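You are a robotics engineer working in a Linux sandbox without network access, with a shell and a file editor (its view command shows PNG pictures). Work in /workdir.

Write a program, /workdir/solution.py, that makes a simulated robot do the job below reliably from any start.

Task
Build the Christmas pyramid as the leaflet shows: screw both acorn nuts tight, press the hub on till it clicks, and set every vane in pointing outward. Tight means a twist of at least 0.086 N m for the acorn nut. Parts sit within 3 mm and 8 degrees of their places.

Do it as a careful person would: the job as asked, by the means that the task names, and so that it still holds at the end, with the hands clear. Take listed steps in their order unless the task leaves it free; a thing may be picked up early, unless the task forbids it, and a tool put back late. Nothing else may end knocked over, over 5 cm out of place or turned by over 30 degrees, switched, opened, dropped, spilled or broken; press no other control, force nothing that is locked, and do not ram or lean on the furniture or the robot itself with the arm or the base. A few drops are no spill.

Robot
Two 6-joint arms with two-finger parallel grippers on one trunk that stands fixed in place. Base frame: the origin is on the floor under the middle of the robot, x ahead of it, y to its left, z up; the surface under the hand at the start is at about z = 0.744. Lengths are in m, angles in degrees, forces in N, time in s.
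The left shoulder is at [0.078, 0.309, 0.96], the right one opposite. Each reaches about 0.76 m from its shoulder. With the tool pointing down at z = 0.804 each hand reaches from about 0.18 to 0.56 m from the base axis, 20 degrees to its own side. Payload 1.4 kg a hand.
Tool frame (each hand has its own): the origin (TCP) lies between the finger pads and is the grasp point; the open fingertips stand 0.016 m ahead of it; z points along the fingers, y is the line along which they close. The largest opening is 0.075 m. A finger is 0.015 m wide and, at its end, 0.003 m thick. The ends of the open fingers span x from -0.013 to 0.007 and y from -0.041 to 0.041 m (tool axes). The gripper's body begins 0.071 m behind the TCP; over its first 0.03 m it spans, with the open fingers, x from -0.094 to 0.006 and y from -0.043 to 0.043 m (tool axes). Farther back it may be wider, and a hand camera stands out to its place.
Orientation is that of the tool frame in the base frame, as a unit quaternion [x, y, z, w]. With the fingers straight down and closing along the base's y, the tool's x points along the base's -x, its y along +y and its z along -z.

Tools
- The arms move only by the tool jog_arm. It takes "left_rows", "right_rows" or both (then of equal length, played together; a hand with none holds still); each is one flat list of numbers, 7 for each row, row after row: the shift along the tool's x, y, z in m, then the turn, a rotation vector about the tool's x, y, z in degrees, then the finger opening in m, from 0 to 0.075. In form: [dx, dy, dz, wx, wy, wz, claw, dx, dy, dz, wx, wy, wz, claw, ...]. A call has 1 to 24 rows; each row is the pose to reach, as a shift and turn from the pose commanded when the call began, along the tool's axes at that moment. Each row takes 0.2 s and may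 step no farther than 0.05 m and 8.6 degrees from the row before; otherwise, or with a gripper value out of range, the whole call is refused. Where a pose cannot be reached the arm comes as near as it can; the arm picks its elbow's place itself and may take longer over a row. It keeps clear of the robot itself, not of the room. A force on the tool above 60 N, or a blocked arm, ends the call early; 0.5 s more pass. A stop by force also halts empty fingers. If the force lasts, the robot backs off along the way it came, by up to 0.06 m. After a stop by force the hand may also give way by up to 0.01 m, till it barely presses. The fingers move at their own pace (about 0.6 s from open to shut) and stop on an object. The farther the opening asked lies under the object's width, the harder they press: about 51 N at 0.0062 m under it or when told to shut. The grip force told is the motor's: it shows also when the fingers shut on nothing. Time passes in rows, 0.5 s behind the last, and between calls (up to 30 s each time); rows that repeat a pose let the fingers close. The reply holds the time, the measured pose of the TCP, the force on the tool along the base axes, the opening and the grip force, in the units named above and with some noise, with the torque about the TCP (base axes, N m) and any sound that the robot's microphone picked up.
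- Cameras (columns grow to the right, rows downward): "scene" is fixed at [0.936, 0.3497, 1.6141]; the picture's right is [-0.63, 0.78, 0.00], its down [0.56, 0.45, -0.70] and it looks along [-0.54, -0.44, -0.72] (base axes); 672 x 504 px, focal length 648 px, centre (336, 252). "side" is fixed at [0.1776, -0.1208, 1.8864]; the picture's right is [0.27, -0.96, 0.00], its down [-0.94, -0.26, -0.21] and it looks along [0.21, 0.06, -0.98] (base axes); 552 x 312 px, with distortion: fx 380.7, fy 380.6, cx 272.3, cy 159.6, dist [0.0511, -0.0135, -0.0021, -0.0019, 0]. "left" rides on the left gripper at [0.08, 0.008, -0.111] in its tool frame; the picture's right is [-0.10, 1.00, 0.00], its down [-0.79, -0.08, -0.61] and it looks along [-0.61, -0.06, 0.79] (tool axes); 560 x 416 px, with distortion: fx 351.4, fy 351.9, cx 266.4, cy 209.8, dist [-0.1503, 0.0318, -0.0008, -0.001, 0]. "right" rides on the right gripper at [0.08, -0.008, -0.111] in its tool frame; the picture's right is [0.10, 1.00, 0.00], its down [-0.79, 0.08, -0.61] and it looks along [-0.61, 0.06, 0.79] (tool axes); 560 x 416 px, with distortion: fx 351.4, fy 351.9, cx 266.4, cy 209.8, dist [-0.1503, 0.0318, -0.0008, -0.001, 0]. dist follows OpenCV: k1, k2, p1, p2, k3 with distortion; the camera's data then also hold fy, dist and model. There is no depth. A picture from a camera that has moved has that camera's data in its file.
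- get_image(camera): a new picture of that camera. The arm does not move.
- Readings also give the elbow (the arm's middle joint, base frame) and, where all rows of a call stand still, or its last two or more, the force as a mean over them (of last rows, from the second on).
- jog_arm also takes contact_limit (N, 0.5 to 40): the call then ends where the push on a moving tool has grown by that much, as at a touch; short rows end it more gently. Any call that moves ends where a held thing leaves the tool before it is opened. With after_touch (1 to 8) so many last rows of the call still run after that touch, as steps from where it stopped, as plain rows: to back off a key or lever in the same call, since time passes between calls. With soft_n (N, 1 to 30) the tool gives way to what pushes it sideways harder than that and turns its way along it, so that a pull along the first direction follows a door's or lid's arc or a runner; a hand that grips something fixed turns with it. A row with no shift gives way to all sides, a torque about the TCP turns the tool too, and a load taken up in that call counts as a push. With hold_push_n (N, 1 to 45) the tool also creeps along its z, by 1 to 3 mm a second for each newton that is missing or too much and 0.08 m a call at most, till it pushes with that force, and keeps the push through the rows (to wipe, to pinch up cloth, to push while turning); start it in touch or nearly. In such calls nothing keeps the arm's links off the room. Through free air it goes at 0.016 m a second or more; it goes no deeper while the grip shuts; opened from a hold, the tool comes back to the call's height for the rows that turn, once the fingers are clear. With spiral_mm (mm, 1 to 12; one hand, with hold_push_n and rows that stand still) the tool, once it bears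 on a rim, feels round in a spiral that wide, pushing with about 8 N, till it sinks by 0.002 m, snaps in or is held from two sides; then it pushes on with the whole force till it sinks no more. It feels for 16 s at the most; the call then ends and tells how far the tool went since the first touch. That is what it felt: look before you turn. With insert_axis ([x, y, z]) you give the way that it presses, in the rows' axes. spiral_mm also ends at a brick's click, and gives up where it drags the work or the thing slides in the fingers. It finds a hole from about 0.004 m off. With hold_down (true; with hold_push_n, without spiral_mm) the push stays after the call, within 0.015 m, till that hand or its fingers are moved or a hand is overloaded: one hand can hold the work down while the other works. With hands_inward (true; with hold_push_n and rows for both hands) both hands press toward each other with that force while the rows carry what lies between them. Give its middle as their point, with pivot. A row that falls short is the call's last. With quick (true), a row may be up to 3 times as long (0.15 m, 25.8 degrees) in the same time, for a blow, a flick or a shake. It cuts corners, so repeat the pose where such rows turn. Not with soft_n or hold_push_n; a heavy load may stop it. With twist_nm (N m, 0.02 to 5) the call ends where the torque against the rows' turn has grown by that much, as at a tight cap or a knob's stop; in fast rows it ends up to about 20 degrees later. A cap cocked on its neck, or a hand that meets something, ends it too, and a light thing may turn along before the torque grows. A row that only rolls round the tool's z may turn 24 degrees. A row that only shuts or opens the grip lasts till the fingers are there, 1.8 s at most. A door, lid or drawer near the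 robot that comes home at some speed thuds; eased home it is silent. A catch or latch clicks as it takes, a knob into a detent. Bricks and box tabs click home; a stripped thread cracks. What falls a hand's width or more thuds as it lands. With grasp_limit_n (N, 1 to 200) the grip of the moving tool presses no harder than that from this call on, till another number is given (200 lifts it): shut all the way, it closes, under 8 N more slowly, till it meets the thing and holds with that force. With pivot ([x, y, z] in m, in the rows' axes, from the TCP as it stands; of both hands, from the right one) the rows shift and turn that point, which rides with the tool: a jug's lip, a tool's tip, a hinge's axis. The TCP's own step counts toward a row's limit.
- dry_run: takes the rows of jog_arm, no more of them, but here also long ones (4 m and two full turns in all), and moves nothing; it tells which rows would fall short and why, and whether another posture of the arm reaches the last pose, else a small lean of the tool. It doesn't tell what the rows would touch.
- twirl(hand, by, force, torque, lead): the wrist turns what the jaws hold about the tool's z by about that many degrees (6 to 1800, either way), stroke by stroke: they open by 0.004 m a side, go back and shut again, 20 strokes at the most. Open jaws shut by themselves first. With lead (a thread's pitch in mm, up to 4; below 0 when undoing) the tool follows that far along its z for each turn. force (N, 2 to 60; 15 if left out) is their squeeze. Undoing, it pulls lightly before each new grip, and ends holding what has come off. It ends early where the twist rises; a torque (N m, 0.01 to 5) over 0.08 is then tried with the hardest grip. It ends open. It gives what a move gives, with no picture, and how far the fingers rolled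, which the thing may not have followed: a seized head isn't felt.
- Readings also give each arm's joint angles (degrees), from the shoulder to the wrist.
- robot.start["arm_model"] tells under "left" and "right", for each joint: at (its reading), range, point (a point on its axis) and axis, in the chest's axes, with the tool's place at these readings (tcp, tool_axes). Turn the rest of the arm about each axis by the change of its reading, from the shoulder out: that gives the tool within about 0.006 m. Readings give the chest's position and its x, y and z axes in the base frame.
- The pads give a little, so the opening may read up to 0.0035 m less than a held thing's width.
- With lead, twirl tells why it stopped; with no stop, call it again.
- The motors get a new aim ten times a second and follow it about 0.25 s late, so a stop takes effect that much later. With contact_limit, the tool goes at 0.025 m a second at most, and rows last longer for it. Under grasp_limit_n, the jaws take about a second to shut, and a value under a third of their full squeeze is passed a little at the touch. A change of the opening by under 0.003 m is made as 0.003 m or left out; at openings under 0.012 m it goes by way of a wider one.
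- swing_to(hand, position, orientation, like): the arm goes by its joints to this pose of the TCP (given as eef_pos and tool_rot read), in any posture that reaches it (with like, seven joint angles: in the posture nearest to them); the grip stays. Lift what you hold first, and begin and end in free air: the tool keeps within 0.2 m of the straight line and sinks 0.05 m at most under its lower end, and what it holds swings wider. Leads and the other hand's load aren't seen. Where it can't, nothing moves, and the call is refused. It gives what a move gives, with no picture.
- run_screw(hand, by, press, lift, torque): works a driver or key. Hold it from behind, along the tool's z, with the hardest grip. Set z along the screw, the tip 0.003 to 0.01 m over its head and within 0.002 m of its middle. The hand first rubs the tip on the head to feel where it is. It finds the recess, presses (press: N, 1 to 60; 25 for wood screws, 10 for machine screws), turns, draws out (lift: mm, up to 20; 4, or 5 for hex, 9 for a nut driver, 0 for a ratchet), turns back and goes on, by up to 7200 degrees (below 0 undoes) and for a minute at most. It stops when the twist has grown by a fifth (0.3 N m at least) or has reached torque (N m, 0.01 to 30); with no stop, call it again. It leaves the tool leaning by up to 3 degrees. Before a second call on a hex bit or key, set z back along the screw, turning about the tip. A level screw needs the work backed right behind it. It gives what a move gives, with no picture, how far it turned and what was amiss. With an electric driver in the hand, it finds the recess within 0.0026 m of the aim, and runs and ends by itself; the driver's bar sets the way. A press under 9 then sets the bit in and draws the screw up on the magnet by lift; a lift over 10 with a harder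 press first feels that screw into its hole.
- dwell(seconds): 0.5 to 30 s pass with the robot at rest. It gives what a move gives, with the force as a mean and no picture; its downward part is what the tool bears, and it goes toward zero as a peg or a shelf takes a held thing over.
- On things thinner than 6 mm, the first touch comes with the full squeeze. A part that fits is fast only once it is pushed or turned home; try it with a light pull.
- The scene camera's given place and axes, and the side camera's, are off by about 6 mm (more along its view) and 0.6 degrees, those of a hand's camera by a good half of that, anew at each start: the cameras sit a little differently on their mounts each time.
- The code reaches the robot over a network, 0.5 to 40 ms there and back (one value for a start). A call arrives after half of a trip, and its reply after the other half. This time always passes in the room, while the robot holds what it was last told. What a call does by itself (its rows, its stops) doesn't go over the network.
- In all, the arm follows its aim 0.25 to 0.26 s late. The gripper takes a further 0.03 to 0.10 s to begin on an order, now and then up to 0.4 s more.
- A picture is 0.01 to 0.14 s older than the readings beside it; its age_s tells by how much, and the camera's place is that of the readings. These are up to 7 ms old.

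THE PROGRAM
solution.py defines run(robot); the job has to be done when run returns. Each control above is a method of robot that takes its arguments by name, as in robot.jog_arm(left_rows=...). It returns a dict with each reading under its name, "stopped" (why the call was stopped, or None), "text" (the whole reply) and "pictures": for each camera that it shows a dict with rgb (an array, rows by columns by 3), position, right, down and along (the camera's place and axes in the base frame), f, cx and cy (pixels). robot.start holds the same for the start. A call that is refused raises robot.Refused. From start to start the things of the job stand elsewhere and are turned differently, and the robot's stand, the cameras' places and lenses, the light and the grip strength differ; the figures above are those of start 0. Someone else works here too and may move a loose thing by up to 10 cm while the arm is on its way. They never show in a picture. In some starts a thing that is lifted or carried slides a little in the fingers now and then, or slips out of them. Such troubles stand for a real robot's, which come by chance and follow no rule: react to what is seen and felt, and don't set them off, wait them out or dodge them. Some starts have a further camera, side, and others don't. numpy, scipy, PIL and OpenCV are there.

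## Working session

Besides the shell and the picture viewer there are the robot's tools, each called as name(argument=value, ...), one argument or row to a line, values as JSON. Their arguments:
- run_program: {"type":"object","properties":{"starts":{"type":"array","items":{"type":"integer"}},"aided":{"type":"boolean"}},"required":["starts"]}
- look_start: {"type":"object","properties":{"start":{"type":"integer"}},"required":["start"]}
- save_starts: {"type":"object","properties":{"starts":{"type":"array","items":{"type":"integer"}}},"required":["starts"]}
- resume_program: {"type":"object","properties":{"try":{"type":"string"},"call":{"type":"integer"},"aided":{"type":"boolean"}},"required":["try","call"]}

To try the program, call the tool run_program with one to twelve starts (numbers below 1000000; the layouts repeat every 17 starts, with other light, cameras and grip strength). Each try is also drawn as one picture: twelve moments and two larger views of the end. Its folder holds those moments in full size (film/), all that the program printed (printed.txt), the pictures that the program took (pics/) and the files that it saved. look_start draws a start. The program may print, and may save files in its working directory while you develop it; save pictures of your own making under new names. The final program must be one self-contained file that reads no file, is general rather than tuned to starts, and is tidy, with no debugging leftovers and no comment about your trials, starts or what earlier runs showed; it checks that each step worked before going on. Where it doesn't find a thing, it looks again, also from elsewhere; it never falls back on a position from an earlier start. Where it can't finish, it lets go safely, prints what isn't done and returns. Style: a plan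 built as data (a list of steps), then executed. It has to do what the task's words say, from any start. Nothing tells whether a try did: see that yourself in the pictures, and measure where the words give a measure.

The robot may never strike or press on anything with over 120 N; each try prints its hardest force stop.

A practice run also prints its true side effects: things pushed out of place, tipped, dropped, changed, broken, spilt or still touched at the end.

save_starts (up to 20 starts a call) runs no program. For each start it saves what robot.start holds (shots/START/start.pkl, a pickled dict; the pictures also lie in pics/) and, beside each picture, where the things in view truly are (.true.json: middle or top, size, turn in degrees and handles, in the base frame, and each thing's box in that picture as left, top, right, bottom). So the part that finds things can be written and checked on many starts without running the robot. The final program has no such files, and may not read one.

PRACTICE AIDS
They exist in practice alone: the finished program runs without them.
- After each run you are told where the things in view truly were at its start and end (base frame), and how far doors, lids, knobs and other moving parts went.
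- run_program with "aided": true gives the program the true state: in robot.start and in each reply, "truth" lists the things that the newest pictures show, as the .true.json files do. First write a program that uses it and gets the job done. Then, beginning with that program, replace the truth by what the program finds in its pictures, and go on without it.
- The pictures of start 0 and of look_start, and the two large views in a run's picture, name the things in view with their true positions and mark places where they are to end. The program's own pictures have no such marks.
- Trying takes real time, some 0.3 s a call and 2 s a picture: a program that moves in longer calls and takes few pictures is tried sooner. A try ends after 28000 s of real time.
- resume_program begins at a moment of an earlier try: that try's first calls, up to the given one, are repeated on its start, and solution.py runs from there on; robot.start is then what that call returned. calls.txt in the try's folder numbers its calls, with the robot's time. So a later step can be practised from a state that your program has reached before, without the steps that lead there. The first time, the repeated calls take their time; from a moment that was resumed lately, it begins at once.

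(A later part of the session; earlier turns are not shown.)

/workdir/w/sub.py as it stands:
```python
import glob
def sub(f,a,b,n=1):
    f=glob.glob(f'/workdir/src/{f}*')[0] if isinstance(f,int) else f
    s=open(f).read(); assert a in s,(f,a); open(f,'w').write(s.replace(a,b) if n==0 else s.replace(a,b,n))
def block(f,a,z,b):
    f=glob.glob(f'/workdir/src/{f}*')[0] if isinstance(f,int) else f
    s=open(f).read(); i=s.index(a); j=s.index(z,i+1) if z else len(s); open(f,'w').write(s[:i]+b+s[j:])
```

```bash
cd /workdir && cat w/dbg.py && cat solution.py && cat w/e134.py
```

```text
from harness import *
import harness
T0=time.time(); CUR=[None]
def hooks():
    sys.stdout=open('log.txt','w',buffering=1)
    LO=Bench.locate; PL=Fit.place
    def place(s,*a):
        if sys._getframe(1).f_code.co_name=='locate': CUR[0]=s.quality
        return PL(s,*a)
    def locate(s,hand,view):
        CUR[0]=0; r=LO(s,hand,view); view.quality=CUR[0] if r else 0; return r
    Fit.place,Bench.locate=place,locate
    L=Bench.look
    def look(s,hand):
        b=hand.pose; q0=hand.joints; b0=s.base.pose; su=[p for p in s.parts if p.sure]; v=L(s,hand); v.n=s.robot.n; d=tw(difference(hand.pose,b)); e=tw(difference(s.base.pose,b0))[[0,1,5]]
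        print('  look',s.robot.n,hand.side[0],'q %.2f'%v.quality,np.round(d,1),'base',np.round(e,1),'LOOK?' if v.quality<.5 else '',*['DOUBT '+p.name for p in su if not p.sure],*(['creep',np.round((hand.joints-q0)/DEG,2)] if abs(hand.joints-q0).max()>.1*DEG else [])); return v
    Bench.look=look
    M=Bench.measure
    def measure(s,part,views,*a,**k):
        b=part.local; f=M(s,part,views,*a,**k); who=sys._getframe(1).f_code.co_name
        if who not in('fitted','rummage') and not(who=='still_there' and part.seat is None and(f.quality>.5 or f.count<20)): print('  %s'%who,part.name,'q %.2f'%f.quality,f.count,np.round(tw(difference(part.local,b)),1),*(['%.2f/%d'%(o.support().mean(),len(o.points)) for o in f.outlines] if len(views)>1 else []))
        if who=='pick': snap(s,views[-1])
        return f
    Bench.measure=measure
    F=Bench.follow
    def follow(s,part,views):
        b=part.local; r=F(s,part,views)
        if part in s.parts: print('  follow',part.name,np.round(tw(difference(part.local,b)),1),np.round(part.local[:3,3]/MM,1))
        for v in views: snap(s,v)
        return r
    Bench.follow=follow
    def wrap(cls,name,before=None,after=None):
        f=getattr(cls,name)
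        def g(s,*a,**k):
            if before: before(s,*a,**k)
            r=f(s,*a,**k)
            if after: after(r,s,*a,**k)
            return r
        setattr(cls,name,g)
    kp=lambda b,p:'%s %s tilt %.0f'%(p.name,np.round(apply(inverse(b.kit.pose),p.position)/MM),p.tilt/DEG)
    wrap(Finder,'examine',after=lambda r,s,*a:r[0]>.42 and print('  examine %.2f'%r[0],kp(s.bench,r[1])))
    wrap(Finder,'inspect',lambda s,p,*a:print(' inspect',kp(s.bench,p)),lambda r,s,p,*a:[snap(s.bench,v) for v in r])
    wrap(Finder,'spot',after=lambda r,s,V:[snap(s.bench,v) for v in V])
    def ch(s,p,c):
        who=sys._getframe(2).f_code.co_name; i=np.unravel_index(np.argmin(c),c.shape)
        if who!='pick': print(' choose',who,p.name,'LR'[i[0]],'pose',i[1],'grip',i[2],'yaw',p.kind.yaws[i[3]],'lean',LEANS[i[4]],'cost %.1f'%c.min())
    wrap(Handler,'cheapest',ch)
    wrap(Handler,'squeeze',after=lambda r,s,p,f:st(s.hold.hand,'  grip %d %s'%(s.bench.robot.n,np.round(tw(difference(s.hold.hand.pose,p.pose@s.hold.tool)),1))))
    wrap(Hand,'jaws',after=lambda r,h,o,f=None:f and sys._getframe(3).f_code.co_name!='screw_tight' and sys._getframe(4).f_code.co_name!='screw_tight' and st(h,'  jaws %d'%h.robot.n))
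    wrap(Handler,'poise',after=lambda r,s,t:print('  poised',s.bench.robot.n,np.round(tw(difference(s.hold.hand.held.pose,t@s.hold.hand.held.local)),1)))
    wrap(Handler,'lower',after=lambda r,s,t,*a:st(s.hold.hand,'  lowered %d %s %s'%(s.bench.robot.n,r,np.round(tw(difference(s.hold.hand.pose,t)),1))))
    wrap(Handler,'put_down',lambda s,w:print(' put_down',np.round(apply(inverse(s.bench.kit.pose),w[:3,3])/MM),np.round(w[:3,2],2)))
    def si(r,p,seat,*a):
        d=tw(difference(p.pose,p.home(seat)))
        if norm(d[:3])<25 and(not r or a): print('  sits' if r else '  SITS NOT',np.round(d,1))
    wrap(Part,'sits_in',after=si)
    def fo(r,h,path,free=False,**k):
        who=sys._getframe(2).f_code.co_name
        if who=='twist' or 'twist_nm' in k: st(h,'  %s %d j6 %.1f'%(who,h.robot.n,h.joints[5]/DEG))
    wrap(Hand,'follow',after=fo)
    def step(J,stp,attempt):
        n=J.bench.robot.n; print('==',stp.action,stp.name,'attempt',attempt,'call',n,'t %.0f'%max(h.reply['t'] for h in J.bench.hands),'wall %.0f cpu %.0f'%(time.time()-T0,time.process_time()))
        pickle.dump((J.bench,J.results),open(f'ck_{n}.pkl','wb'))
    for n in('set_in','screw_tight','press_home','check'): wrap(Job,n,step)
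    wrap(Handler,'watch',after=lambda r,s,t:print('  watch',s.bench.robot.n,len(s.watchers),'angle %.0f dist %.0f'%(angle_between(*[s.hold.hand.held.position-h.camera.position for h in s.bench.hands])/DEG,norm(s.hold.hand.held.position-s.watchers[0].camera.position)/MM)))
def full(robot,limit=99):
    hooks(); mp=sol.make_plan; sol.make_plan=lambda:mp()[:limit]
    try: sol.run(Rob(robot))
    except Exception: traceback.print_exc(file=sys.stdout)
    print('END wall %.0f cpu %.0f'%(time.time()-T0,time.process_time()))
def resume(robot,f,limit=99):
    hooks(); b,k=restore(robot,f); J=mkjob(b); J.results=k; J.plan=J.plan[:len(k)+limit]
    try:
        for h in b.hands: h.note(robot.start)
        J.carry_out(); print('undone',J.undone())
    except Exception: traceback.print_exc(file=sys.stdout)
    print('END wall %.0f cpu %.0f'%(time.time()-T0,time.process_time())); return J
def trace():
    S=Hand.send
    def send(s,commands,**k):
        r=S(s,commands,**k); d=tw(difference(s.arm.forward(s.joints),s.command))
        print('   >',s.robot.n,s.side[0],sys._getframe(3).f_code.co_name,len(commands),np.round(s.joints/DEG).astype(int),np.round((commands[-1]-s.joints)/DEG,1),np.round(d[:3],1),'A' if s.adrift else ''); return r
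    Hand.send=send
def drops(odds,seed=0,most=1):
    """practice only: opens the fingers somewhere along a carry"""
    rng=np.random.default_rng(seed); F=Hand.follow; G=Rob.__getattr__; plan=[None]
    def follow(s,path,free=False,**k):
        p=s.held
        if p is not None and 'travel' in [sys._getframe(i).f_code.co_name for i in(1,2)] and len(path)>6 and getattr(p,'drops',0)<most and rng.random()<odds.get(p.name,0):
            p.drops=getattr(p,'drops',0)+1; plan[0]=int(rng.integers(0,min(int(len(path)*.7),18)))
        return F(s,path,free,**k)
    Hand.follow=follow
    def ga(s,k):
        f=G(s,k)
        if k!='jog_arm': return f
        def g(**kw):
            if plan[0] is None: return f(**kw)
            key=[a for a in kw if a.endswith('_rows')][0]; R=np.array(kw[key]).reshape(-1,7); n=min(plan[0],len(R)-1); plan[0]=None
            R=R[:n+3]; R[n:,6]=.075; kw[key]=R.ravel().tolist(); r=f(**kw); r['stopped']='x'; r['text']+=' left the tool'; print('  FORCED DROP row',n); return r
        return g
    Rob.__getattr__=ga
import sys; sys.path.insert(0,'/workdir/w')
import dbg
def run(robot): dbg.resume(robot,'058_start149/ck_388.pkl',1)
from sub import *
sub(85,'''    def squeeze(self, part, force):''','''    def squeeze(self, part, force, widest=np.inf):''')
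sub(85,'''        least, most = (grip.width - 1 + np.array([-1, 1]) * (2.2 + 0.06 * grip.width)) * MM
''','''        least, most = np.minimum((grip.width - 1 + np.array([-1, 1]) * (2.2 + 0.06 * grip.width)) * MM, widest)
''')
sub(60,'''    def jaws(self,''','''    def settle(self, goal):
        """Glides to a pose, and again while friction leaves the tool too high or too low."""
        for _ in range(4):
            self.glide(goal, step=2 * MM)
            if abs(self.pose[2, 3] - goal[2, 3]) < 1.5 * MM:
                break

    def jaws(self,''')
sub(90,'''        """A hold from which the hand can turn far clockwise, and how far."""''','''        """A hold with the fingertips clear of the beam, from which the hand can turn far clockwise, and how far."""''')
sub(90,'''        return hold, spans[index]
''','''        lowest = np.min(apply(hold.tool, FINGER_BALLS[:, :3])[:, 2] - FINGER_BALLS[:, 3])
        return hold._replace(tool=shift(np.clip(4 * MM - lowest, 0, 3 * MM) * Z) @ hold.tool), spans[index]
''')
block(90,"    def screw_tight(self","        def postures(",'''    def screw_tight(self, step, attempt):
        """Runs the nut down in quick strokes with a light grip. Once it resists, turns on slowly with a hard one.

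        Fingers that catch on the beam meet resistance too. So the jaws must read the nut's own width, and the nut
        must prove tight in two grips running, or in more as long as it seems not to have come all the way down.
        """
        bench, handler = self.bench, self.handler
        nut = min(bench.built(step.name), key=lambda part: part.fast)
        hold, span = self.turning_hold(nut)
        hand, torque, resists, proofs = hold.hand, self.RUNNING_TORQUE, False, 0

''')
block(90,"        for stroke in range(int(14","                resists, torque =",'''        widest = hand.width + 0.7 * MM
        for stroke in range(int(14 * 2 * np.pi / span)):
            if resists:
                reading = self.twist(hand, postures(0, min(span, 40 * DEG), 2))
                proofs = proofs + 1 if reading > self.TIGHT_READING else 0
                if proofs >= 2 + 2 * int(nut.local[2, 3] / MM - NUT_SEAT):
                    break
''')
sub(90,'''            hand.glide(nut.pose @ hold.tool, step=2 * MM)
            handler.squeeze(nut, 35 if resists else 280 * torque)''','''            hand.settle(nut.pose @ hold.tool)
            handler.squeeze(nut, 35 if resists else 280 * torque, widest)''')
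```

```bash
cd /workdir && cat src/85_handle.py
```

```text
# ---------------------------------------------------------------------------
# Taking parts up, setting them in and putting them down.
# ---------------------------------------------------------------------------

# A way to hold a part: the hand, the grip, and the tool's pose in the part's frame.
Hold = namedtuple("Hold", "hand grip tool")
HOVER, LIFT, SHOVE, SHUT = 12 * MM, 28 * MM, 25 * MM, 4 * MM


def any_turn(costs, turns):
    """Hold costs if the part may be turned about its axis in so many ways (0: in all)."""
    count = costs.shape[-2]
    return np.min([np.roll(costs, k, axis=-2) for k in range(0, count, count // turns if turns else 1)], axis=0)


def fingertips_at(point):
    """Tool poses, turned and leaning in many ways, that have the lowest corner of the shut fingers at a point."""
    leans = pose(rot(np.outer(np.arange(-49, 50, 7) * DEG, Y)) @ DOWN)
    turns = (spin(np.radians(np.arange(0, 360, 15)))[:, None] @ leans).reshape(-1, 4, 4)
    tips = np.where(turns[:, 2, :1] < 0, [FINGER[0, 1], 0, 15], [FINGER[0, 2], 0, 15]) * MM
    return shift(point) @ turns @ shift(-tips)


class Handler:
    def __init__(self, bench, planner):
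        self.bench, self.planner = bench, planner
        self.hold, self.origin, self.watchers = None, None, []

    # Choosing holds. Costs come by hand, pose, grip, yaw and lean.

    def costs(self, part, wheres, rise=LIFT, wanted=(True, True)):
        return np.array([self.planner.hold_costs(hand, part, wheres, rise, chosen)
                         for hand, chosen in zip(self.bench.hands, wanted)])

    def skewed(self, part):
        """The part's pose, and those that the pads may give it as they close."""
        centre, plugged = at(*part.kind.grips[0].point), part.name in HOLDERS and part.tilt < 10 * DEG
        skews = [tilted(skew) for skew in ((0, 0), *(() if plugged else part.kind.skews))]
        return part.pose @ centre @ skews @ inverse(centre)

    def start_costs(self, part, wanted=(True, True)):
        costs = self.costs(part, self.skewed(part), LIFT, wanted)
        costs[:, 1:] += 0.8
        return costs + part.tried

    def seat_costs(self, part, wheres):
        """Costs of setting the part in, which are higher where the hand's camera does not see its foot."""
        feet = inverse(holds_on(part.kind)[0] @ self.bench.hands[0].eye)[..., :3, 3]
        costs = self.costs(part, wheres, part.kind.depth * MM + HOVER) + (angle_between(feet, Z) > 28 * DEG)
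        return any_turn(costs, part.kind.turns)

    def cheapest(self, part, costs):
        """The hold with the least cost, and the number of its pose."""
        hand, where, grip, yaw, lean = np.unravel_index(np.argmin(costs), costs.shape)
        return Hold(self.bench.hands[hand], part.kind.grips[grip], holds_on(part.kind)[0][grip, yaw, lean]), where

    def free_spots(self, part):
        """Level places with room for a part: near it, between the arms and before each of them."""
        bench, reach = self.bench, part.shape.radius + 8 * MM
        places = apply(bench.kit.pose, grid((-0.16, 0.12), (-0.15, 0.54), 0.015)).reshape(-1, 3)
        places[:, 2] = bench.floor(places)
        rings = bench.floor(places[:, None] + reach * spin(np.arange(12) * np.pi / 6)[:, :3, 0])
        places = places[(np.ptp(rings, axis=1) < MM) & (places[:, 2] < bench.kit.position[2] + MM)]
        crowd = np.vstack([apply(other.pose, other.dots) for other in bench.parts if other is not part]
                          + [apply(bench.kit.pose, np.array(RACK_PEGS + STAND_HOLES + BATTEN_ENDS) * MM)])
        room = norm((places[:, None] - crowd)[..., :2]).min(axis=1) - reach
        places, room, spots = places[room > 8 * MM], room[room > 8 * MM], []
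        feet = [hand.arm.foot for hand in bench.hands]
        nearest = min(feet, key=lambda foot: norm(foot - part.position))
        anchors = [part.position, np.mean(feet, axis=0) + 0.2 * X, nearest + 0.42 * X]
        for anchor in anchors + [foot + 0.3 * X for foot in feet]:
            if len(places):
                spots.append(places[np.argmin(norm((places - anchor)[:, :2]) - 2 * np.minimum(room, 0.05))])
                apart = norm(places - spots[-1]) > 0.05
                places, room = places[apart], room[apart]
        return spots

    def resting_places(self, part):
        """Poses in which the part can be let go, and for each the number of the one in which it comes to rest."""
        bench, kind, yaws = self.bench, part.kind, spin(np.radians(np.arange(0, 360, 30)))
        wheres = [bench.kit.pose @ at(*place) for place in HOLDERS.get(part.name, ())]
        wheres = [hole for hole in wheres if all(norm(other.position - hole[:3, 3]) > 20 * MM for other in bench.parts)]
        turns, tipped = [] if wheres else list(yaws if kind.turns else yaws[:1]), []
        if part.tilt > 10 * DEG:
            turns += [yaw @ tilted(rest) for rest in kind.rests[:kind.stops] for yaw in yaws]
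            tipped = list(yaws @ tilted(kind.settle)) if kind.settle else []
        for x, y, _ in STAND_HOLES:
            nest = bench.kit.pose @ at(x, y, STAND_TOP + kind.patch.radius - 0.5)
            if all(norm(other.position - nest[:3, 3]) > 30 * MM for other in bench.parts):
                wheres += [nest @ yaw @ tilted((0, tilt)) @ inverse(at(*kind.patch.point))
                           for tilt in kind.nests for yaw in yaws]
        rests = list(range(len(wheres)))
        for spot in self.free_spots(part):
            rests += list(len(wheres) + np.r_[np.arange(len(turns)), np.arange(len(tipped)) * bool(kind.turns)])
            wheres += [bench.landed(part.shape, shift(spot) @ turn @ shift(-part.shape.centre))
                       for turn in turns + tipped]
        return np.array(wheres), rests

    def stopover(self, part, ends):
        """The hold and the pose to put the part down in that begin the best way to the seat, if there is one."""
        wheres, rests = self.resting_places(part)
        if not rests:
            raise Trouble(f"there is no room to put the {part.name} down")
        kind, slants = part.kind, (wheres[:, None, None, None] @ holds_on(part.kind)[0])[..., 2, 1]
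        steady = (np.abs(slants) < 0.01) | (part.name == "vane")
        unturned = self.costs(part, wheres, wanted=(steady, steady))
        there, onward = unturned if kind.turns == 1 else any_turn(unturned, 0), ends
        for _ in range(3):
            stops = there + 1.5 + (there + onward).min(axis=(0, 2, 3, 4), keepdims=True)[:, rests]
            onward = np.minimum(ends, stops.min(axis=1, keepdims=True))
        costs = self.start_costs(part).min(axis=1, keepdims=True) + stops
        if costs.min() == np.inf:
            return None, None
        hand, index, grip, yaw, lean = np.unravel_index(np.argmin(costs), costs.shape)
        turn = kind.yaws[np.argmin(unturned[hand, index, grip, :, lean])] - kind.yaws[yaw] if kind.turns > 1 else 0
        return self.cheapest(part, costs)[0], wheres[index] @ spin(turn * DEG)

    def shove(self, part):
        """Pushes a part that cannot be gripped where it lies a little way, to where there is more room."""
        bench, planner, options = self.bench, self.planner, []
        dots, corners = apply(part.pose, part.dots), apply(part.pose, part.shape.corners) - part.middle
        others = [thing for thing in bench.things if thing is not part]
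        for way in spin(np.arange(12) * np.pi / 6)[:, :3, 0]:
            if way @ bench.kit.pose[:3, 0] < 0 and apply(inverse(bench.kit.pose), part.middle)[0] < -140 * MM:
                continue
            track = dots + 3 * MM * Z + np.linspace(0.3, 1, 4)[:, None, None] * SHOVE * way
            onward = self.costs(part, [bench.landed(part.shape, shift(SHOVE * way) @ part.pose)]).min()
            if onward == np.inf or planner.gaps_to(others, track, 0.0).min() < 0:
                continue
            point = part.middle + way * (np.min(corners @ way) - 7 * MM)
            point[2] = max(point[2] - 3 * MM, bench.floor(point) + 3 * MM)
            tools, stroke = fingertips_at(point), shift((SHOVE + 3 * MM) * way)
            for hand in bench.hands:
                costs = planner.costs(hand, tools, SHUT)
                for stage in (shift(LIFT * Z), stroke):
                    costs[costs < np.inf] += planner.costs(hand, stage @ tools[costs < np.inf], SHUT, part)
                options.append((onward + costs.min() / 3, hand, tools[np.argmin(costs)], stroke))
        cost, hand, tool, stroke = min(options, key=lambda option: option[0], default=[np.inf] * 4)
        part.sure = False
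        if cost == np.inf:
            raise Cramped(f"the {part.name} cannot be taken where it lies")
        hand.opening = SHUT
        planner.go(hand, shift(LIFT * Z) @ tool)
        bench.look(hand)
        hand.glide(shift(LIFT * Z) @ tool, tool, stroke @ tool, shift(LIFT * Z) @ stroke @ tool, step=3 * MM)
        part.come_loose()
        part.local = stroke @ part.local

    # Gripping and letting go.

    def reach_for(self, part, hold):
        """Brings the open fingers before a part, and gives the view from there, as a list."""
        hold.hand.opening = hold.grip.opening * MM
        self.planner.go(hold.hand, part.pose @ hold.tool @ at(0, 0, -hold.grip.back))
        return [self.bench.look(hold.hand)]

    def close_on(self, part, hold, squeeze):
        hand, tool = hold.hand, part.pose @ hold.tool
        self.hold, self.origin, self.watchers = hold, part.pose, [hand]
        hand.glide(tool @ at(0, 0, -hold.grip.back), tool @ at(0, 0, -6), free=True)
        hand.glide(tool, step=2 * MM)
        self.squeeze(part, squeeze)

    def squeeze(self, part, force, widest=np.inf):
        """Shuts the fingers. If they stop too wide, as on what the part lies on, they try again a little higher."""
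        hand, grip, tool = self.hold.hand, self.hold.grip, self.hold.hand.pose
        least, most = np.minimum((grip.width - 1 + np.array([-1, 1]) * (2.2 + 0.06 * grip.width)) * MM, widest)
        for rise in (0, 3 * MM, 6 * MM):
            if rise:
                hand.jaws(grip.opening * MM)
                hand.glide(shift(rise * Z) @ tool, step=MM)
            hand.jaws((grip.width - part.kind.dent) * MM, force)
            if hand.width < most:
                break
        if hand.empty or not least < hand.width < most:
            if part.seat is None or part.kind.twist:
                part.come_loose()
            raise Trouble(f"the {part.name} is not between the fingers")

    def pick(self, part, hold, trust):
        """Lifts a loose part. The more trust there is in its place, the poorer its outline may match."""
        hand, before, cov = hold.hand, part.local, part.cov
        this_hold = np.all(holds_on(part.kind)[0] == hold.tool, axis=(-2, -1))
        wanted = [(each is hand) & this_hold for each in self.bench.hands]
        skewed = self.skewed(part)[self.cheapest(part, self.start_costs(part, wanted))[1]]
        part.tried = part.tried + 1.5 * maximum_filter(np.array(wanted), (1, 9, 99, 3))[:, None]
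        across, hold = hold.tool[:3, 1], hold._replace(tool=inverse(part.pose) @ skewed @ hold.tool)
        views = self.reach_for(part, hold)
        fit = self.bench.measure(part, views, cov + spread((2.5, 2.5, 0.3), (0.2, 0.2, 2 * bool(part.kind.folds))))
        if fit.count < 15:
            part.local = before
        elif fit.quality < 0.5 - trust:
            part.local, part.cov, part.sure = before, cov, False
            raise Trouble(f"the {part.name} is not where it was")
        self.close_on(part, hold, part.kind.squeeze)
        part.fix_to(hand.tool)
        hand.held, part.sure = part, False
        centre = apply(part.local, np.array(hold.grip.point) * MM)
        squared = pose(tilt_onto(part.local[:3, :3] @ across, Y), centre * [1, 0, 1])
        part.local = squared @ shift(-centre) @ part.local
        hand.glide(shift(LIFT * Z) @ hand.pose)

    def let_go(self):
        (hand, grip, _), self.hold = self.hold, None
        if hand.held is not None:
            hand.held.fix_to(None)
            hand.held = None
        hand.jaws(grip.opening * MM)
        hand.glide(hand.pose @ at(0, 0, -grip.back), step=6 * MM)
        self.bench.jolt()

    # Carrying and setting in.

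    def carry(self, wheres, rise):
        """Brings the held part above the handiest of these poses. Gives that pose's number."""
        hand, grip, _ = self.hold
        part, count = hand.held, hand.held.kind.turns or 48
        wheres = np.array(wheres)[:, None] @ spin(2 * np.pi * np.arange(count) / count)
        tools = wheres.reshape(-1, 4, 4) @ inverse(part.local)
        above = shift(rise * Z) @ tools
        seated = self.planner.costs(hand, tools, grip.opening * MM, least=-2.5 * MM)
        costs = seated + 8 * tools[:, 2, 1] ** 2 + 0.3 * norm(difference(above, hand.pose)[:, 3:])
        for stage in (above, tools @ at(0, 0, -grip.back)):
            alive = costs < np.inf
            costs[alive] += self.planner.costs(hand, stage[alive], grip.opening * MM, least=-2.5 * MM)
        for turned in range(1, int(part.kind.twist / 360 * count) + 1):
            costs += np.minimum(np.roll(seated.reshape(-1, count), turned, axis=1).ravel(), 5) / 8
        if costs.min() == np.inf:
            raise Cramped(f"the {part.name} cannot be set down as it is held")
        self.planner.go(hand, above[np.argmin(costs)])
        return np.argmin(costs) // count

    def watch(self, tool):
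        """Has the other hand look on from the side, for a hand's own camera is a poor judge of distance."""
        hand, grip, _ = self.hold
        helper, self.watchers = hand.partner, [hand]
        vantage = self.planner.vantage(hand, np.array([tool, tool @ at(0, 0, -grip.back)]))
        if vantage is not None:
            helper.opening, self.watchers = OPEN, [helper, hand]
            with contextlib.suppress(Trouble):
                self.planner.travel(helper, vantage)

    def work_alone(self):
        self.watchers = [self.hold.hand]
        self.planner.park(self.hold.hand.partner)

    def sight(self, host):
        """Finds where the host is, and how the held part sits in the fingers, where it may have slid."""
        part, views, found = self.hold.hand.held, self.bench.looks(self.watchers), []
        before, carried = part.local, lever(part.local[:3, 3] - PAD)
        if part.kind.turns > 1:
            # From so far off, a tenon tells less of its turn than is known already.
            about = np.r_[0, 0, 0, part.local[:3, 2]]
            carried = (np.eye(6) - np.outer(about, about)) @ carried
        self.bench.follow(host, views)
        for cov, tries in ((spread((1.5, 0.5, 1.5), (1.5, 3, 1)), 40), (spread((5, 0.8, 5), (3, 14, 4)), 200)):
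            part.local = before
            fit = self.bench.measure(part, views, carried @ cov @ carried.T, tries)
            found.append((fit.evidence - 0.03 * len(found) * fit.count, part.local))
        _, part.local = max(found + [(0, before)], key=lambda entry: entry[0])

    def poise(self, tool):
        """Comes down to a pose, again and again, till the held part is well in line."""
        hand = self.hold.hand
        for attempt in range(7):
            hand.glide(shift(4 * MM * Z) @ tool, tool, step=2 * MM, free=True)
            miss = hand.held.position - (tool @ hand.held.local)[:3, 3]
            if norm(miss[:2]) < (0.5 + 0.1 * attempt) * MM:
                break

    def lower(self, tool, twists):
        """Lowers the held part bit by bit. Tells whether it got down.

        Where it catches, the hand feels round, and then again after each of these twists about the part's axis.
        """
        hand, part, depth = self.hold.hand, self.hold.hand.held, self.hold.hand.held.kind.depth
        heights = np.linspace(depth - 4.5, -2, int(depth / 6) + 1) if depth > 8 else [-2]
        home, circle = tool @ part.local, np.vstack([spin(np.arange(9) * np.pi / 4)[:, :3, 0], np.zeros(3)])
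        self.bench.jolt()
        for height in np.array(heights) * MM:
            feels = [(1.2 * MM, 0), (2.4 * MM, 0)] + [(1.2 * MM, twist) for twist in twists]
            hand.glide(shift(height * Z) @ tool, step=1.5 * MM)
            while hand.pose[2, 3] - tool[2, 3] > max(height, 0) + 2.5 * MM:
                if not feels:
                    return False
                radius, twist = feels.pop(0)
                part.local = part.local @ spin(twist)
                tool = home @ inverse(part.local)
                hand.glide(*shift(radius * circle + height * Z) @ tool, step=1.5 * MM)
        hand.press(-part.kind.push * Z)
        return True

    def lift_off(self, seat, place):
        """Lifts the held part for another try. Tells whether it came: a nut stays if the thread has caught it."""
        hand, down = self.hold.hand, self.hold.hand.joints
        hand.glide(pose(hand.pose[:3, :3], place), step=3 * MM)
        if hand.held.kind.twist:
            self.sight(seat.parent)
            if hand.held.position[2] - seat.position[2] < 7 * MM:
                hand.follow(np.linspace(hand.joints, down, 6)[1:])
                self.sight(seat.parent)
                return False
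        return True

    def insert(self, seats):
        """Sets the held part into one of these seats, and keeps hold of it."""
        hand, part, kind = self.hold.hand, self.hold.hand.held, self.hold.hand.held.kind
        rise, seat, misses = kind.depth * MM + HOVER, None, 0
        for _ in range(8):
            if seat is None:
                seat = seats[self.carry([seat.pose for seat in seats], rise)]
                self.watch(part.home(seat) @ inverse(part.local))
            self.sight(seat.parent)
            tool = part.home(seat) @ inverse(part.local)
            way = difference(shift(rise * Z) @ tool, hand.pose)
            room = hand.line(shift(rise * Z) @ tool, tool, 4 * MM)[1].min()
            if norm(way[:3] * [1, 1, 0.5]) > 8 * MM or norm(way[3:]) > 10 * DEG or room < 2 * DEG:
                seat = None
                continue
            # A tenon that misses may be turned: each try sweeps on from the last but one, left and right by turns.
            sweep = (-1) ** misses * 15 * DEG if kind.turns > 1 and misses else 0
            tool = shift(RANDOM.normal(size=3) * [1, 1, 0] * min(0.2 * misses, 1) * MM) @ tool
            self.poise(shift((kind.depth + 4.5) * MM * Z) @ tool)
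            if self.lower(tool, [sweep / 3] * 3 if sweep else []) or misses > 2 or kind.twist:
                self.sight(seat.parent)
                if part.sits_in(seat, min(0.5 + 0.1 * misses, 0.8) * min(kind.depth, 8)):
                    return seat
            if "other arm" in hand.reply["text"]:
                self.work_alone()
            if not self.lift_off(seat, tool[:3, 3] + rise * Z):
                return seat
            if sweep:
                part.local, seat = part.local @ spin(-misses * sweep), None
            misses += 1
        raise Trouble(f"the {part.name} does not go in")

    def put_down(self, where):
        hand, part, kit = self.hold.hand, self.hold.hand.held, self.bench.kit
        place = Node(inverse(kit.pose) @ where, parent=kit)
        if part.name in HOLDERS and where[2, 2] > 0.99:
            self.insert([place])
            part.sure = True
        else:
            self.carry([where], LIFT)
            self.watchers = [hand]
            self.sight(kit)
            tool = part.home(place) @ inverse(part.local)
            hand.glide(shift(16 * MM * Z) @ tool, shift(-MM * Z) @ tool, step=2.5 * MM)
        self.let_go()
        part.local, part.cov = part.home(place), spread(1, 1)

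    def give_back(self):
        """Frees the fingers. What they hold goes back where it came from: by sight, or else the way it came."""
        if self.hold and self.hold.hand.held:
            with contextlib.suppress(Trouble):
                self.put_down(self.origin)
        if self.hold and self.hold.hand.held:
            tool = self.origin @ self.hold.tool
            self.planner.go(self.hold.hand, shift(LIFT * Z) @ tool)
            self.hold.hand.glide(shift(2 * MM * Z) @ tool, step=2.5 * MM)
        if self.hold:
            self.let_go()

    def wind(self, angle, torque):
        """Turns the held part on its seat, as far toward this angle as the hand is free."""
        hand, grip, _ = self.hold
        self.work_alone()
        tools = swung(hand.pose, hand.held.position, np.linspace(0, angle, int(abs(angle) / (5 * DEG)) + 2)[1:])
        free = np.maximum.accumulate(self.planner.costs(hand, tools, grip.opening * MM, least=-2.5 * MM)) < np.inf
        if free.any():
            hand.follow(hand.solve(tools[free])[0], twist_nm=torque)
```

```bash
cd /workdir && sed -i "s/wrap(Handler,'squeeze',after=lambda r,s,p,f:/wrap(Handler,'squeeze',after=lambda r,s,p,f,*a:/" w/dbg.py && cat src/90_job.py && cat w/tw.py w/tw2.py w/tw3.py
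```

```text
# ---------------------------------------------------------------------------
# The job: the leaflet as a list of steps, and how each kind of step is done.
# ---------------------------------------------------------------------------

# A step: what is done, to which kind of part, and the part that takes it with the seats it has for it.
Step = namedtuple("Step", "action name host seats", defaults=(None, ()))


def make_plan():
    recesses = [at(side * RECESS_SPAN, 0, DISC_TOP - RECESS_DEPTH) for side in (-1, 1)]
    sockets = [spin(k * np.pi / 3) @ at(SOCKET_SPAN, 0, HUB_TOP - PEG) for k in range(6)]
    return [
        Step("set in", "carousel", "base", [at(0, 0, WASHER_TOP)]),
        Step("set in", "spruce", "carousel", recesses),
        Step("set in", "angel", "carousel", recesses),
        *[Step("set in", "tea light", "base", [at(x, y, BASE_TOP - CUP_DEPTH)]) for x, y in CUPS],
        *[Step("set in", "pillar", "base", [at(0, side * PILLAR_SPAN, BASE_TOP - TENON)]) for side in (-1, 1)],
        Step("check", "pyramid"),
        Step("set in", "beam", "base", [at(0, 0, BEAM_SEAT) @ spin(turn) for turn in (0, np.pi)]),
        *[Step("set in", "nut", "pillar", [at(0, 0, NUT_SEAT + THREAD_LENGTH)]), Step("screw tight", "nut")] * 2,
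        Step("set in", "hub", "carousel", [at(0, 0, SPINDLE_TOP - HUB_BORE)]),
        Step("press home", "hub"),
        *[Step("set in", "vane", "hub", sockets)] * 6,
        Step("check", "pyramid"),
    ]


class Job:
    ATTEMPTS = 15
    EASY, HARD = 4.0, 5.0
    ANGLES = np.radians(np.arange(-180, 180, 30))
    RUNNING_TORQUE, SNUG_READING, TIGHT_READING = 0.05, 0.085, 0.165
    OVER_BEAM = 5 * MM  # how far the open fingers rise as they turn back round a nut

    def __init__(self, robot, plan):
        self.plan, self.results = plan, {}
        self.bench = Bench(robot)
        self.planner = Planner(self.bench)
        self.finder = Finder(self.bench, self.planner)
        self.handler = Handler(self.bench, self.planner)

    def undone(self):
        """The numbers of the steps that are not done, or whose parts have come loose since."""
        return [number for number in range(len(self.plan))
                if number not in self.results or not all(part.seat for part in self.results[number])]

    def carry_out(self):
        """Works through the plan. Each action gives the parts that it has seen to, or raises Trouble."""
        actions = {"set in": self.set_in, "screw tight": self.screw_tight, "press home": self.press_home,
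                   "check": self.check}
        attempts, cramps = Counter(), Counter()
        while self.undone() and attempts[self.undone()[0]] < self.ATTEMPTS:
            number = self.undone()[0]
            step = self.plan[number]
            self.planner.leeway = np.clip(cramps[number] - 1, 0, 3) * MM
            try:
                self.handler.give_back()
                self.results[number] = actions[step.action](step, attempts[number])
            except Trouble as trouble:
                print(f"{step.action} {step.name}: {trouble}")
                cramps[number] += isinstance(trouble, Cramped)
            attempts[number] += 1

    def withdraw(self):
        """Lets go of everything and takes the hands clear."""
        bench = self.bench
        with contextlib.suppress(Trouble, bench.robot.Refused):
            self.handler.give_back()
        for hand in 2 * sorted(bench.hands, key=lambda each: -norm(each.pose[:3, 3] - bench.base.position)):
            with contextlib.suppress(Trouble, bench.robot.Refused):
                self.planner.park(hand)

    def check(self, step, attempt):
        """Looks the pyramid over from both sides, for parts that have been knocked out of their seats."""
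        bench, views = self.bench, []
        parts = [part for part in bench.parts if part.seat and part.name in ("spruce", "angel", "tea light", "vane")]
        middle = np.mean([part.middle for part in parts], axis=0)
        for hand in bench.hands:
            views += self.finder.view_of(middle, 0.36, 35, 0, [hand])
        for name in ROTOR:
            for host in bench.built(name):
                bench.follow(host, views)
        for part in parts:
            if not bench.still_there(part, views, 0.42):
                part.come_loose()
                raise Trouble(f"a {part.name} is not seen in its seat")
        return parts

    def take_stock(self, name, seats):
        """Makes sure of every loose part whose place is in doubt, and that one of this kind is at hand."""
        bench = self.bench
        for _ in range(12):
            doubtful = [part for part in bench.parts if not (part.sure or part.seat)]
            if not doubtful:
                break
            views = self.finder.inspect(doubtful[0])
            if bench.missing(doubtful[0].name):
                self.finder.search(views, doubtful[0].middle)
        if not bench.loose(name):
            self.finder.search([])
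        for seat in seats:
            if not bench.loose(name):
                bench.parts.append(Part(name, seat.pose))
                self.finder.inspect(bench.parts[-1])
        if not bench.loose(name):
            raise Trouble(f"no {name} is to be seen")

    # Setting a part in.

    def free_seats(self, step):
        seats = [Node(local, parent=host) for host in self.bench.built(step.host) for local in step.seats]
        taken = [part.seat.position for part in self.bench.parts if part.seat]
        return [seat for seat in seats if all(norm(seat.position - other) > 9 * MM for other in taken)]

    def set_in(self, step, attempt):
        bench, handler, seats = self.bench, self.handler, self.free_seats(step)
        for _ in range(7):
            self.take_stock(step.name, seats)
            for part, seat in itertools.product(bench.loose(step.name), seats):
                if part.sits_in(seat, 1.5):
                    if part.kind.twist:
                        seat.local = at(0, 0, -THREAD_LENGTH / 2) @ seat.local
                    part.build_in(seat)
                    return [part]
            part = self.take(step.name, seats, min(0.1 * attempt, 0.3))
            if part:
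                break
        else:
            raise Cramped(f"the {step.name} cannot be brought to its seat")
        seat = handler.insert(seats)
        if part.kind.twist:
            with contextlib.suppress(Trouble):
                handler.wind(-part.kind.twist * DEG, 2 * self.RUNNING_TORQUE)
        handler.let_go()
        part.build_in(seat)
        views = bench.looks(handler.watchers)
        bench.follow(seat.parent, views)
        if not bench.still_there(part, views, 0.48):
            part.come_loose()
            raise Trouble(f"the {part.name} is not seen in its seat")
        return [part]

    def take(self, name, seats, trust):
        """Picks up a part in a hold that serves a seat. Failing that, makes one move toward such a hold."""
        handler, host, starts = self.handler, seats[0].parent, []
        parts = sorted(self.bench.loose(name), key=lambda part: norm(part.position[:2]))
        parts = [part for part in parts if any(part.is_over(seat) for seat in seats)][:1] or parts
        if host.name in ROTOR and any(parts[0].is_over(seat) for seat in seats):
            parts[0].fix_to(host)
        ends = handler.seat_costs(parts[0], [seat.pose for seat in seats]).min(axis=1, keepdims=True)
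        for part in parts:
            starts.append(handler.start_costs(part).min(axis=1, keepdims=True))
            if (starts[-1] + ends).min() < self.EASY:
                break
        starts = np.concatenate(starts, axis=1)
        cost, (hold, index) = (starts + ends).min(), handler.cheapest(parts[0], starts + ends)
        if cost > self.HARD and host.name in ROTOR:
            ends = np.hstack([handler.seat_costs(parts[0], [seats[0].pose]) for _ in self.rotor_at(self.ANGLES)])
            turn, easier = self.handiest_turn(parts[0], seats, starts.min(axis=1, keepdims=True) + ends)
            if easier < (starts.min() if parts[0].parent is host else cost) - 1:
                return self.turn_rotor(turn, host)
        if cost < np.inf:
            handler.pick(parts[index], hold, trust)
            return parts[index]
        if ends.min() == np.inf:
            raise Cramped(f"no hand reaches the seat of the {name}")
        part = parts[handler.cheapest(parts[0], starts)[1]]
        hold, where = handler.stopover(part, ends.min(axis=1, keepdims=True))
        if hold is None:
            return handler.shove(part)
        handler.pick(part, hold, trust)
        return handler.put_down(where)

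    def rotor_at(self, angles):
        """Pictures the carousel, with all that rides on it, turned by each of these angles."""
        carousel = self.bench.built("carousel")[0]
        before = carousel.local
        for angle in angles:
            carousel.local = before @ spin(angle)
            yield angle
        carousel.local = before

    def handiest_turn(self, part, seats, costs):
        """The turn of the carousel that best offers a seat, or a part that has lodged on it, and the cost then.

        The hold costs given are those for the first seat at each of the angles.
        """
        if part.parent is seats[0].parent:
            turns, costs = self.ANGLES, [self.handler.start_costs(part).min() for _ in self.rotor_at(self.ANGLES)]
        else:
            bearings = np.array([heading(seat.local[:3, 3]) for seat in seats])
            turns = np.array([min(wrapped(angle + bearings[0] - bearings), key=abs) for angle in self.ANGLES])
            costs = costs.min(axis=(0, 2, 3, 4))
        return min(zip(turns, costs + 0.3 * np.abs(turns)), key=lambda option: option[1])

    def turn_rotor(self, angle, host):
        """Turns the carousel by this angle, or a good share of it, holding any part that rides on it."""
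        handler, carousel = self.handler, self.bench.built("carousel")[0]
        for turn in (angle, angle / 2, angle / 4):
            options = []
            for part in [part for part in self.bench.parts if part.seat and part.rides_on(host)]:
                costs, samples = np.zeros(2), np.linspace(0, turn, int(abs(turn) / (35 * DEG)) + 2)
                for _ in self.rotor_at(samples):
                    costs = np.maximum(handler.costs(part, [part.pose], 0, costs < np.inf).T, costs.T).T
                options.append((part, costs + 1.5 * (part is not host)))
            part, costs = min(options, key=lambda option: option[1].min())
            if costs.min() < np.inf:
                break
        else:
            raise Cramped("the carousel cannot be turned")
        hold = handler.cheapest(part, costs)[0]
        self.bench.follow(host, handler.reach_for(part, hold))
        handler.close_on(part, hold, 15)
        angles = turn * np.sin(np.linspace(0, np.pi / 2, int(abs(turn) / (4 * DEG)) + 4)[1:]) ** 2
        # Keeping the height of the grip, and a light push, so as not to draw the part out of its seat.
        level = shift((hold.hand.pose - part.pose @ hold.tool)[2, 3] * Z)
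        hold.hand.glide(*[level @ part.pose @ hold.tool for _ in self.rotor_at(angles)], step=15 * MM, push=1.5)
        hold.hand.press(-3 * Z)
        carousel.local = carousel.local @ spin(turn)
        handler.let_go()
        self.bench.follow(host, [self.bench.look(hold.hand)])

    # Screwing a nut down.

    def turning_hold(self, nut):
        """A hold with the fingertips clear of the beam, from which the hand can turn far clockwise, and how far."""
        costs = self.handler.costs(nut, [nut.pose], self.OVER_BEAM)
        worst = np.maximum.accumulate(np.concatenate([np.roll(costs, k, axis=3) for k in range(14)], axis=1), axis=1)
        spans = np.radians(nut.kind.yaws[:14])
        worst += 12 / np.maximum(spans, 1e-3)[:, None, None, None]
        if worst.min() > 100:
            raise Cramped("no hand can turn the nut")
        hold, index = self.handler.cheapest(nut, worst)
        lowest = np.min(apply(hold.tool, FINGER_BALLS[:, :3])[:, 2] - FINGER_BALLS[:, 3])
        return hold._replace(tool=shift(np.clip(4 * MM - lowest, 0, 3 * MM) * Z) @ hold.tool), spans[index]

    def screw_tight(self, step, attempt):
        """Runs the nut down in quick strokes with a light grip. Once it resists, turns on slowly with a hard one.

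        Fingers that catch on the beam meet resistance too. So the jaws must read the nut's own width, and the nut
        must prove tight in two grips running, or in more as long as it seems not to have come all the way down.
        """
        bench, handler = self.bench, self.handler
        nut = min(bench.built(step.name), key=lambda part: part.fast)
        hold, span = self.turning_hold(nut)
        hand, torque, resists, proofs = hold.hand, self.RUNNING_TORQUE, False, 0

        def postures(start, end, step, rise=0):
            angles = np.linspace(start, end, int(abs(end - start) / (step * DEG)) + 2)[0 if rise else 1:]
            return hand.solve(shift(rise * Z) @ nut.pose @ spin(-angles) @ hold.tool)[0]

        def turned():
            return wrapped(-heading((inverse(nut.pose) @ hand.pose @ inverse(hold.tool))[:3, 0]) - span / 2) + span / 2

        bench.follow(nut, handler.reach_for(nut, hold))
        handler.close_on(nut, hold, 280 * torque)
        widest = hand.width + 0.7 * MM
        for stroke in range(int(14 * 2 * np.pi / span)):
            if resists:
                reading = self.twist(hand, postures(0, min(span, 40 * DEG), 2))
                proofs = proofs + 1 if reading > self.TIGHT_READING else 0
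                if proofs >= 2 + 2 * int(nut.local[2, 3] / MM - NUT_SEAT):
                    break
                resists, torque = reading > self.SNUG_READING, min(torque + 0.015, 0.1)
            else:
                resists = not hand.follow(postures(0, span, 8), push=60 * torque, twist_nm=torque)
            hand.jaws(hold.grip.width * MM + 12 * MM)
            hand.anchor()
            nut.local[2, 3] = max(nut.local[2, 3] - THREAD_PITCH * MM * turned() / (2 * np.pi), NUT_SEAT * MM)
            nut.seat.local = shift(nut.local[2, 3] * Z)
            hand.follow(postures(turned(), 0, 8, self.OVER_BEAM))
            if stroke % 3 == 0 or resists:
                bench.jolt()
                bench.follow(nut, [bench.look(hand)])
            if norm(difference(hand.pose, nut.pose @ hold.tool)[:2]) > 12 * MM:
                raise Trouble("the base has slid")
            hand.settle(nut.pose @ hold.tool)
            handler.squeeze(nut, 35 if resists else 280 * torque, widest)
        else:
            raise Trouble("the nut does not get tight")
        # Tightening may draw the pillar up out of its socket.
        for force in (14, 0):
            hand.press(-force * Z)
        handler.let_go()
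        nut.fast = True
        return [nut]

    def twist(self, hand, postures):
        """Turns on through these postures, or till the nut is tight. Gives the torque that was read last.

        The longer the nut resists, the harder the hand bears down on it, so that the loose base does not turn along.
        """
        readings = [0.0, 0.0]
        for joints in postures:
            hand.follow([joints], push=min(4 + sum(reading > self.SNUG_READING for reading in readings), 16))
            readings.append(hand.torque[2])
            if np.mean(readings[-3:]) > self.TIGHT_READING:
                break
        hand.follow([hand.joints])
        return np.mean(readings[-3:])

    # Pressing the hub on.

    def press_home(self, step, attempt):
        hub = self.bench.built(step.name)[0]
        if not any(hand.clicked for hand in self.bench.hands):
            self.press_on(hub)
        hub.local, hub.seat.local = (at(0, 0, -CLICK_TRAVEL) @ local for local in (hub.local, hub.seat.local))
        return [hub]

    def press_on(self, hub):
        """Presses on the middle of the hub with the fingertips, harder and harder, till it is heard to catch."""
        bench, options, tools = self.bench, [], fingertips_at(apply(hub.pose, HUB_TOP * MM * Z))
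        for hand in bench.hands:
            costs = sum(self.planner.costs(hand, shift(up * Z) @ tools, SHUT, hub) for up in (0, LIFT)) / 2
            for k in np.argsort(costs)[:min(np.sum(costs < np.inf), 80)]:
                give = norm(hand.strain(hand.solve(tools[k])[0], -40 * Z)[3:])
                options.append((costs[k] + give / (5 * DEG), k, hand))
        if not options:
            raise Cramped("no hand reaches the hub")
        _, k, hand = min(options, key=lambda option: option[0])
        hand.opening = SHUT
        self.planner.go(hand, shift(LIFT * Z) @ tools[k])
        bench.follow(hub, [bench.look(hand)])
        top = apply(hub.pose, HUB_TOP * MM * Z)
        tool = fingertips_at(top)[k]
        hand.glide(shift(15 * MM * Z) @ tool, shift(-2 * MM * Z) @ tool, step=2 * MM)
        for force in (8, 14, 20, 25, 30, 35, 40, 44, 48):
            hand.press(-force * Z, np.cross(top - apply(tool, PAD), -force * Z), rows=1)
            if hand.clicked or norm(hand.pose[:3, 3] - tool[:3, 3]) > 14 * MM:
                break
        for force in (8, 0):
            hand.press(-force * Z, rows=1)
        hand.glide(shift(LIFT * Z) @ hand.pose)
        bench.jolt()
        views = [bench.look(hand)]
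        bench.follow(hub, views)
        if not hand.clicked:
            if not bench.still_there(hub, views, 0.42):
                hub.come_loose()
            raise Trouble("the hub was not heard to click")


def run(robot):
    job = Job(robot, make_plan())
    try:
        job.finder.survey()
        job.carry_out()
    except (Trouble, robot.Refused) as trouble:
        print(f"Stopped: {trouble}.")
    job.withdraw()
    undone = [f"{job.plan[number].action} {job.plan[number].name}" for number in job.undone()]
    print("Not done: " + ", ".join(undone) if undone else "The pyramid is built.")
import sys,glob,re,numpy as np
for R in sys.argv[1:]:
  for d in sorted(glob.glob(f'/workdir/runs/{R}_start*')):
    t=open(d+'/log.txt').read(); S=re.split(r'^== ',t,flags=re.M)
    for i,s in enumerate(S):
        if not s.startswith('screw'): continue
        c=re.search(r'turning_hold nut (\w) pose (\d+).* lean (-?\d+)',s)
        T=lambda k:[float(re.findall(r'T \[(.*)\]',l)[0].split()[2]) for l in s.split('\n') if l.startswith('  '+k)]
        L=s.split('\n'); fr=[float(re.findall(r'T \[(.*)\]',l)[0].split()[2]) for a,l in zip(L,L[1:]) if l.startswith('  screw_tight') and '!!' not in a]
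        z=re.findall(r'follow nut .*\[.* (\S+) *\]',s)
        nb=re.findall(r'base \[(.*?)\]',S[i+1])[:4] if i+1<len(S) else []
        print(d.split('start')[1],''.join(c.groups()[:2]) if c else '','lean',c and c[3],'n',len(fr),'free %.0f'%(100*np.mean(fr or [0])),'z',z[-1] if z else '','turn %.0f'%sum(float(x.split()[2]) for x in nb),'|',' '.join('%.0f'%(100*x) for x in T('twist')[-12:]),len(T('twist')))
import sys,glob,re,numpy as np
for R in sys.argv[1:]:
  for d in sorted(glob.glob(f'/workdir/runs/{R}_start*')):
    t=open(d+'/log.txt').read(); S=re.split(r'^== ',t,flags=re.M)
    for i,s in enumerate(S):
        if not s.startswith('screw'): continue
        c=re.search(r'turning_hold nut (\w) pose (\d+).* lean (-?\d+)',s); L=s.split('\n')
        W=lambda k:[float(re.search(r' w (\S+)',l)[1]) for l in L if l.startswith('  '+k)]
        z=re.findall(r'follow nut .*\[.* (\S+) *\]',s)
        g=W('grip')
        if not g: continue
        print(d[-12:],''.join(c.groups()[:2]),'lean',c[3],'z',z[-1],'grips',len(g),'wide',[x for x in g if x>22.3 or x<21.4],'lastw',g[-1],W('twist')[-1:],'strokes odd',[x for x in W('screw_tight') if x>22.3 or x<21.4])
import sys,glob,re,numpy as np
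A=[]
for R in sys.argv[1:]:
  for d in sorted(glob.glob(f'/workdir/runs/{R}_start*')):
    t=open(d+'/log.txt').read(); S=re.split(r'^== ',t,flags=re.M)
    for i,s in enumerate(S):
        if not s.startswith('screw'): continue
        c=re.search(r'turning_hold nut (\w) pose (\d+).* lean (-?\d+)',s)
        for l in s.split('\n'):
            if l.startswith('  grip'):
                v=[float(x) for x in re.search(r'\[(.*?)\]',l)[1].split()]; A.append((int(d.split('start')[1]),int(c[3]),v[2],float(re.search(r' w (\S+)',l)[1])))
A=np.array(A); B=A[A[:,1]>20]
print(len(B),np.percentile(B[:,2],[1,5,25,50,75,95,99])); C=A[A[:,1]<=20]
if len(C): print(len(C),np.percentile(C[:,2],[1,5,25,50,75,95,99]))
print(A[A[:,3]>22.45].tolist()); print(A[A[:,3]<21.5].tolist()); print(A[A[:,2]>4].tolist())
```

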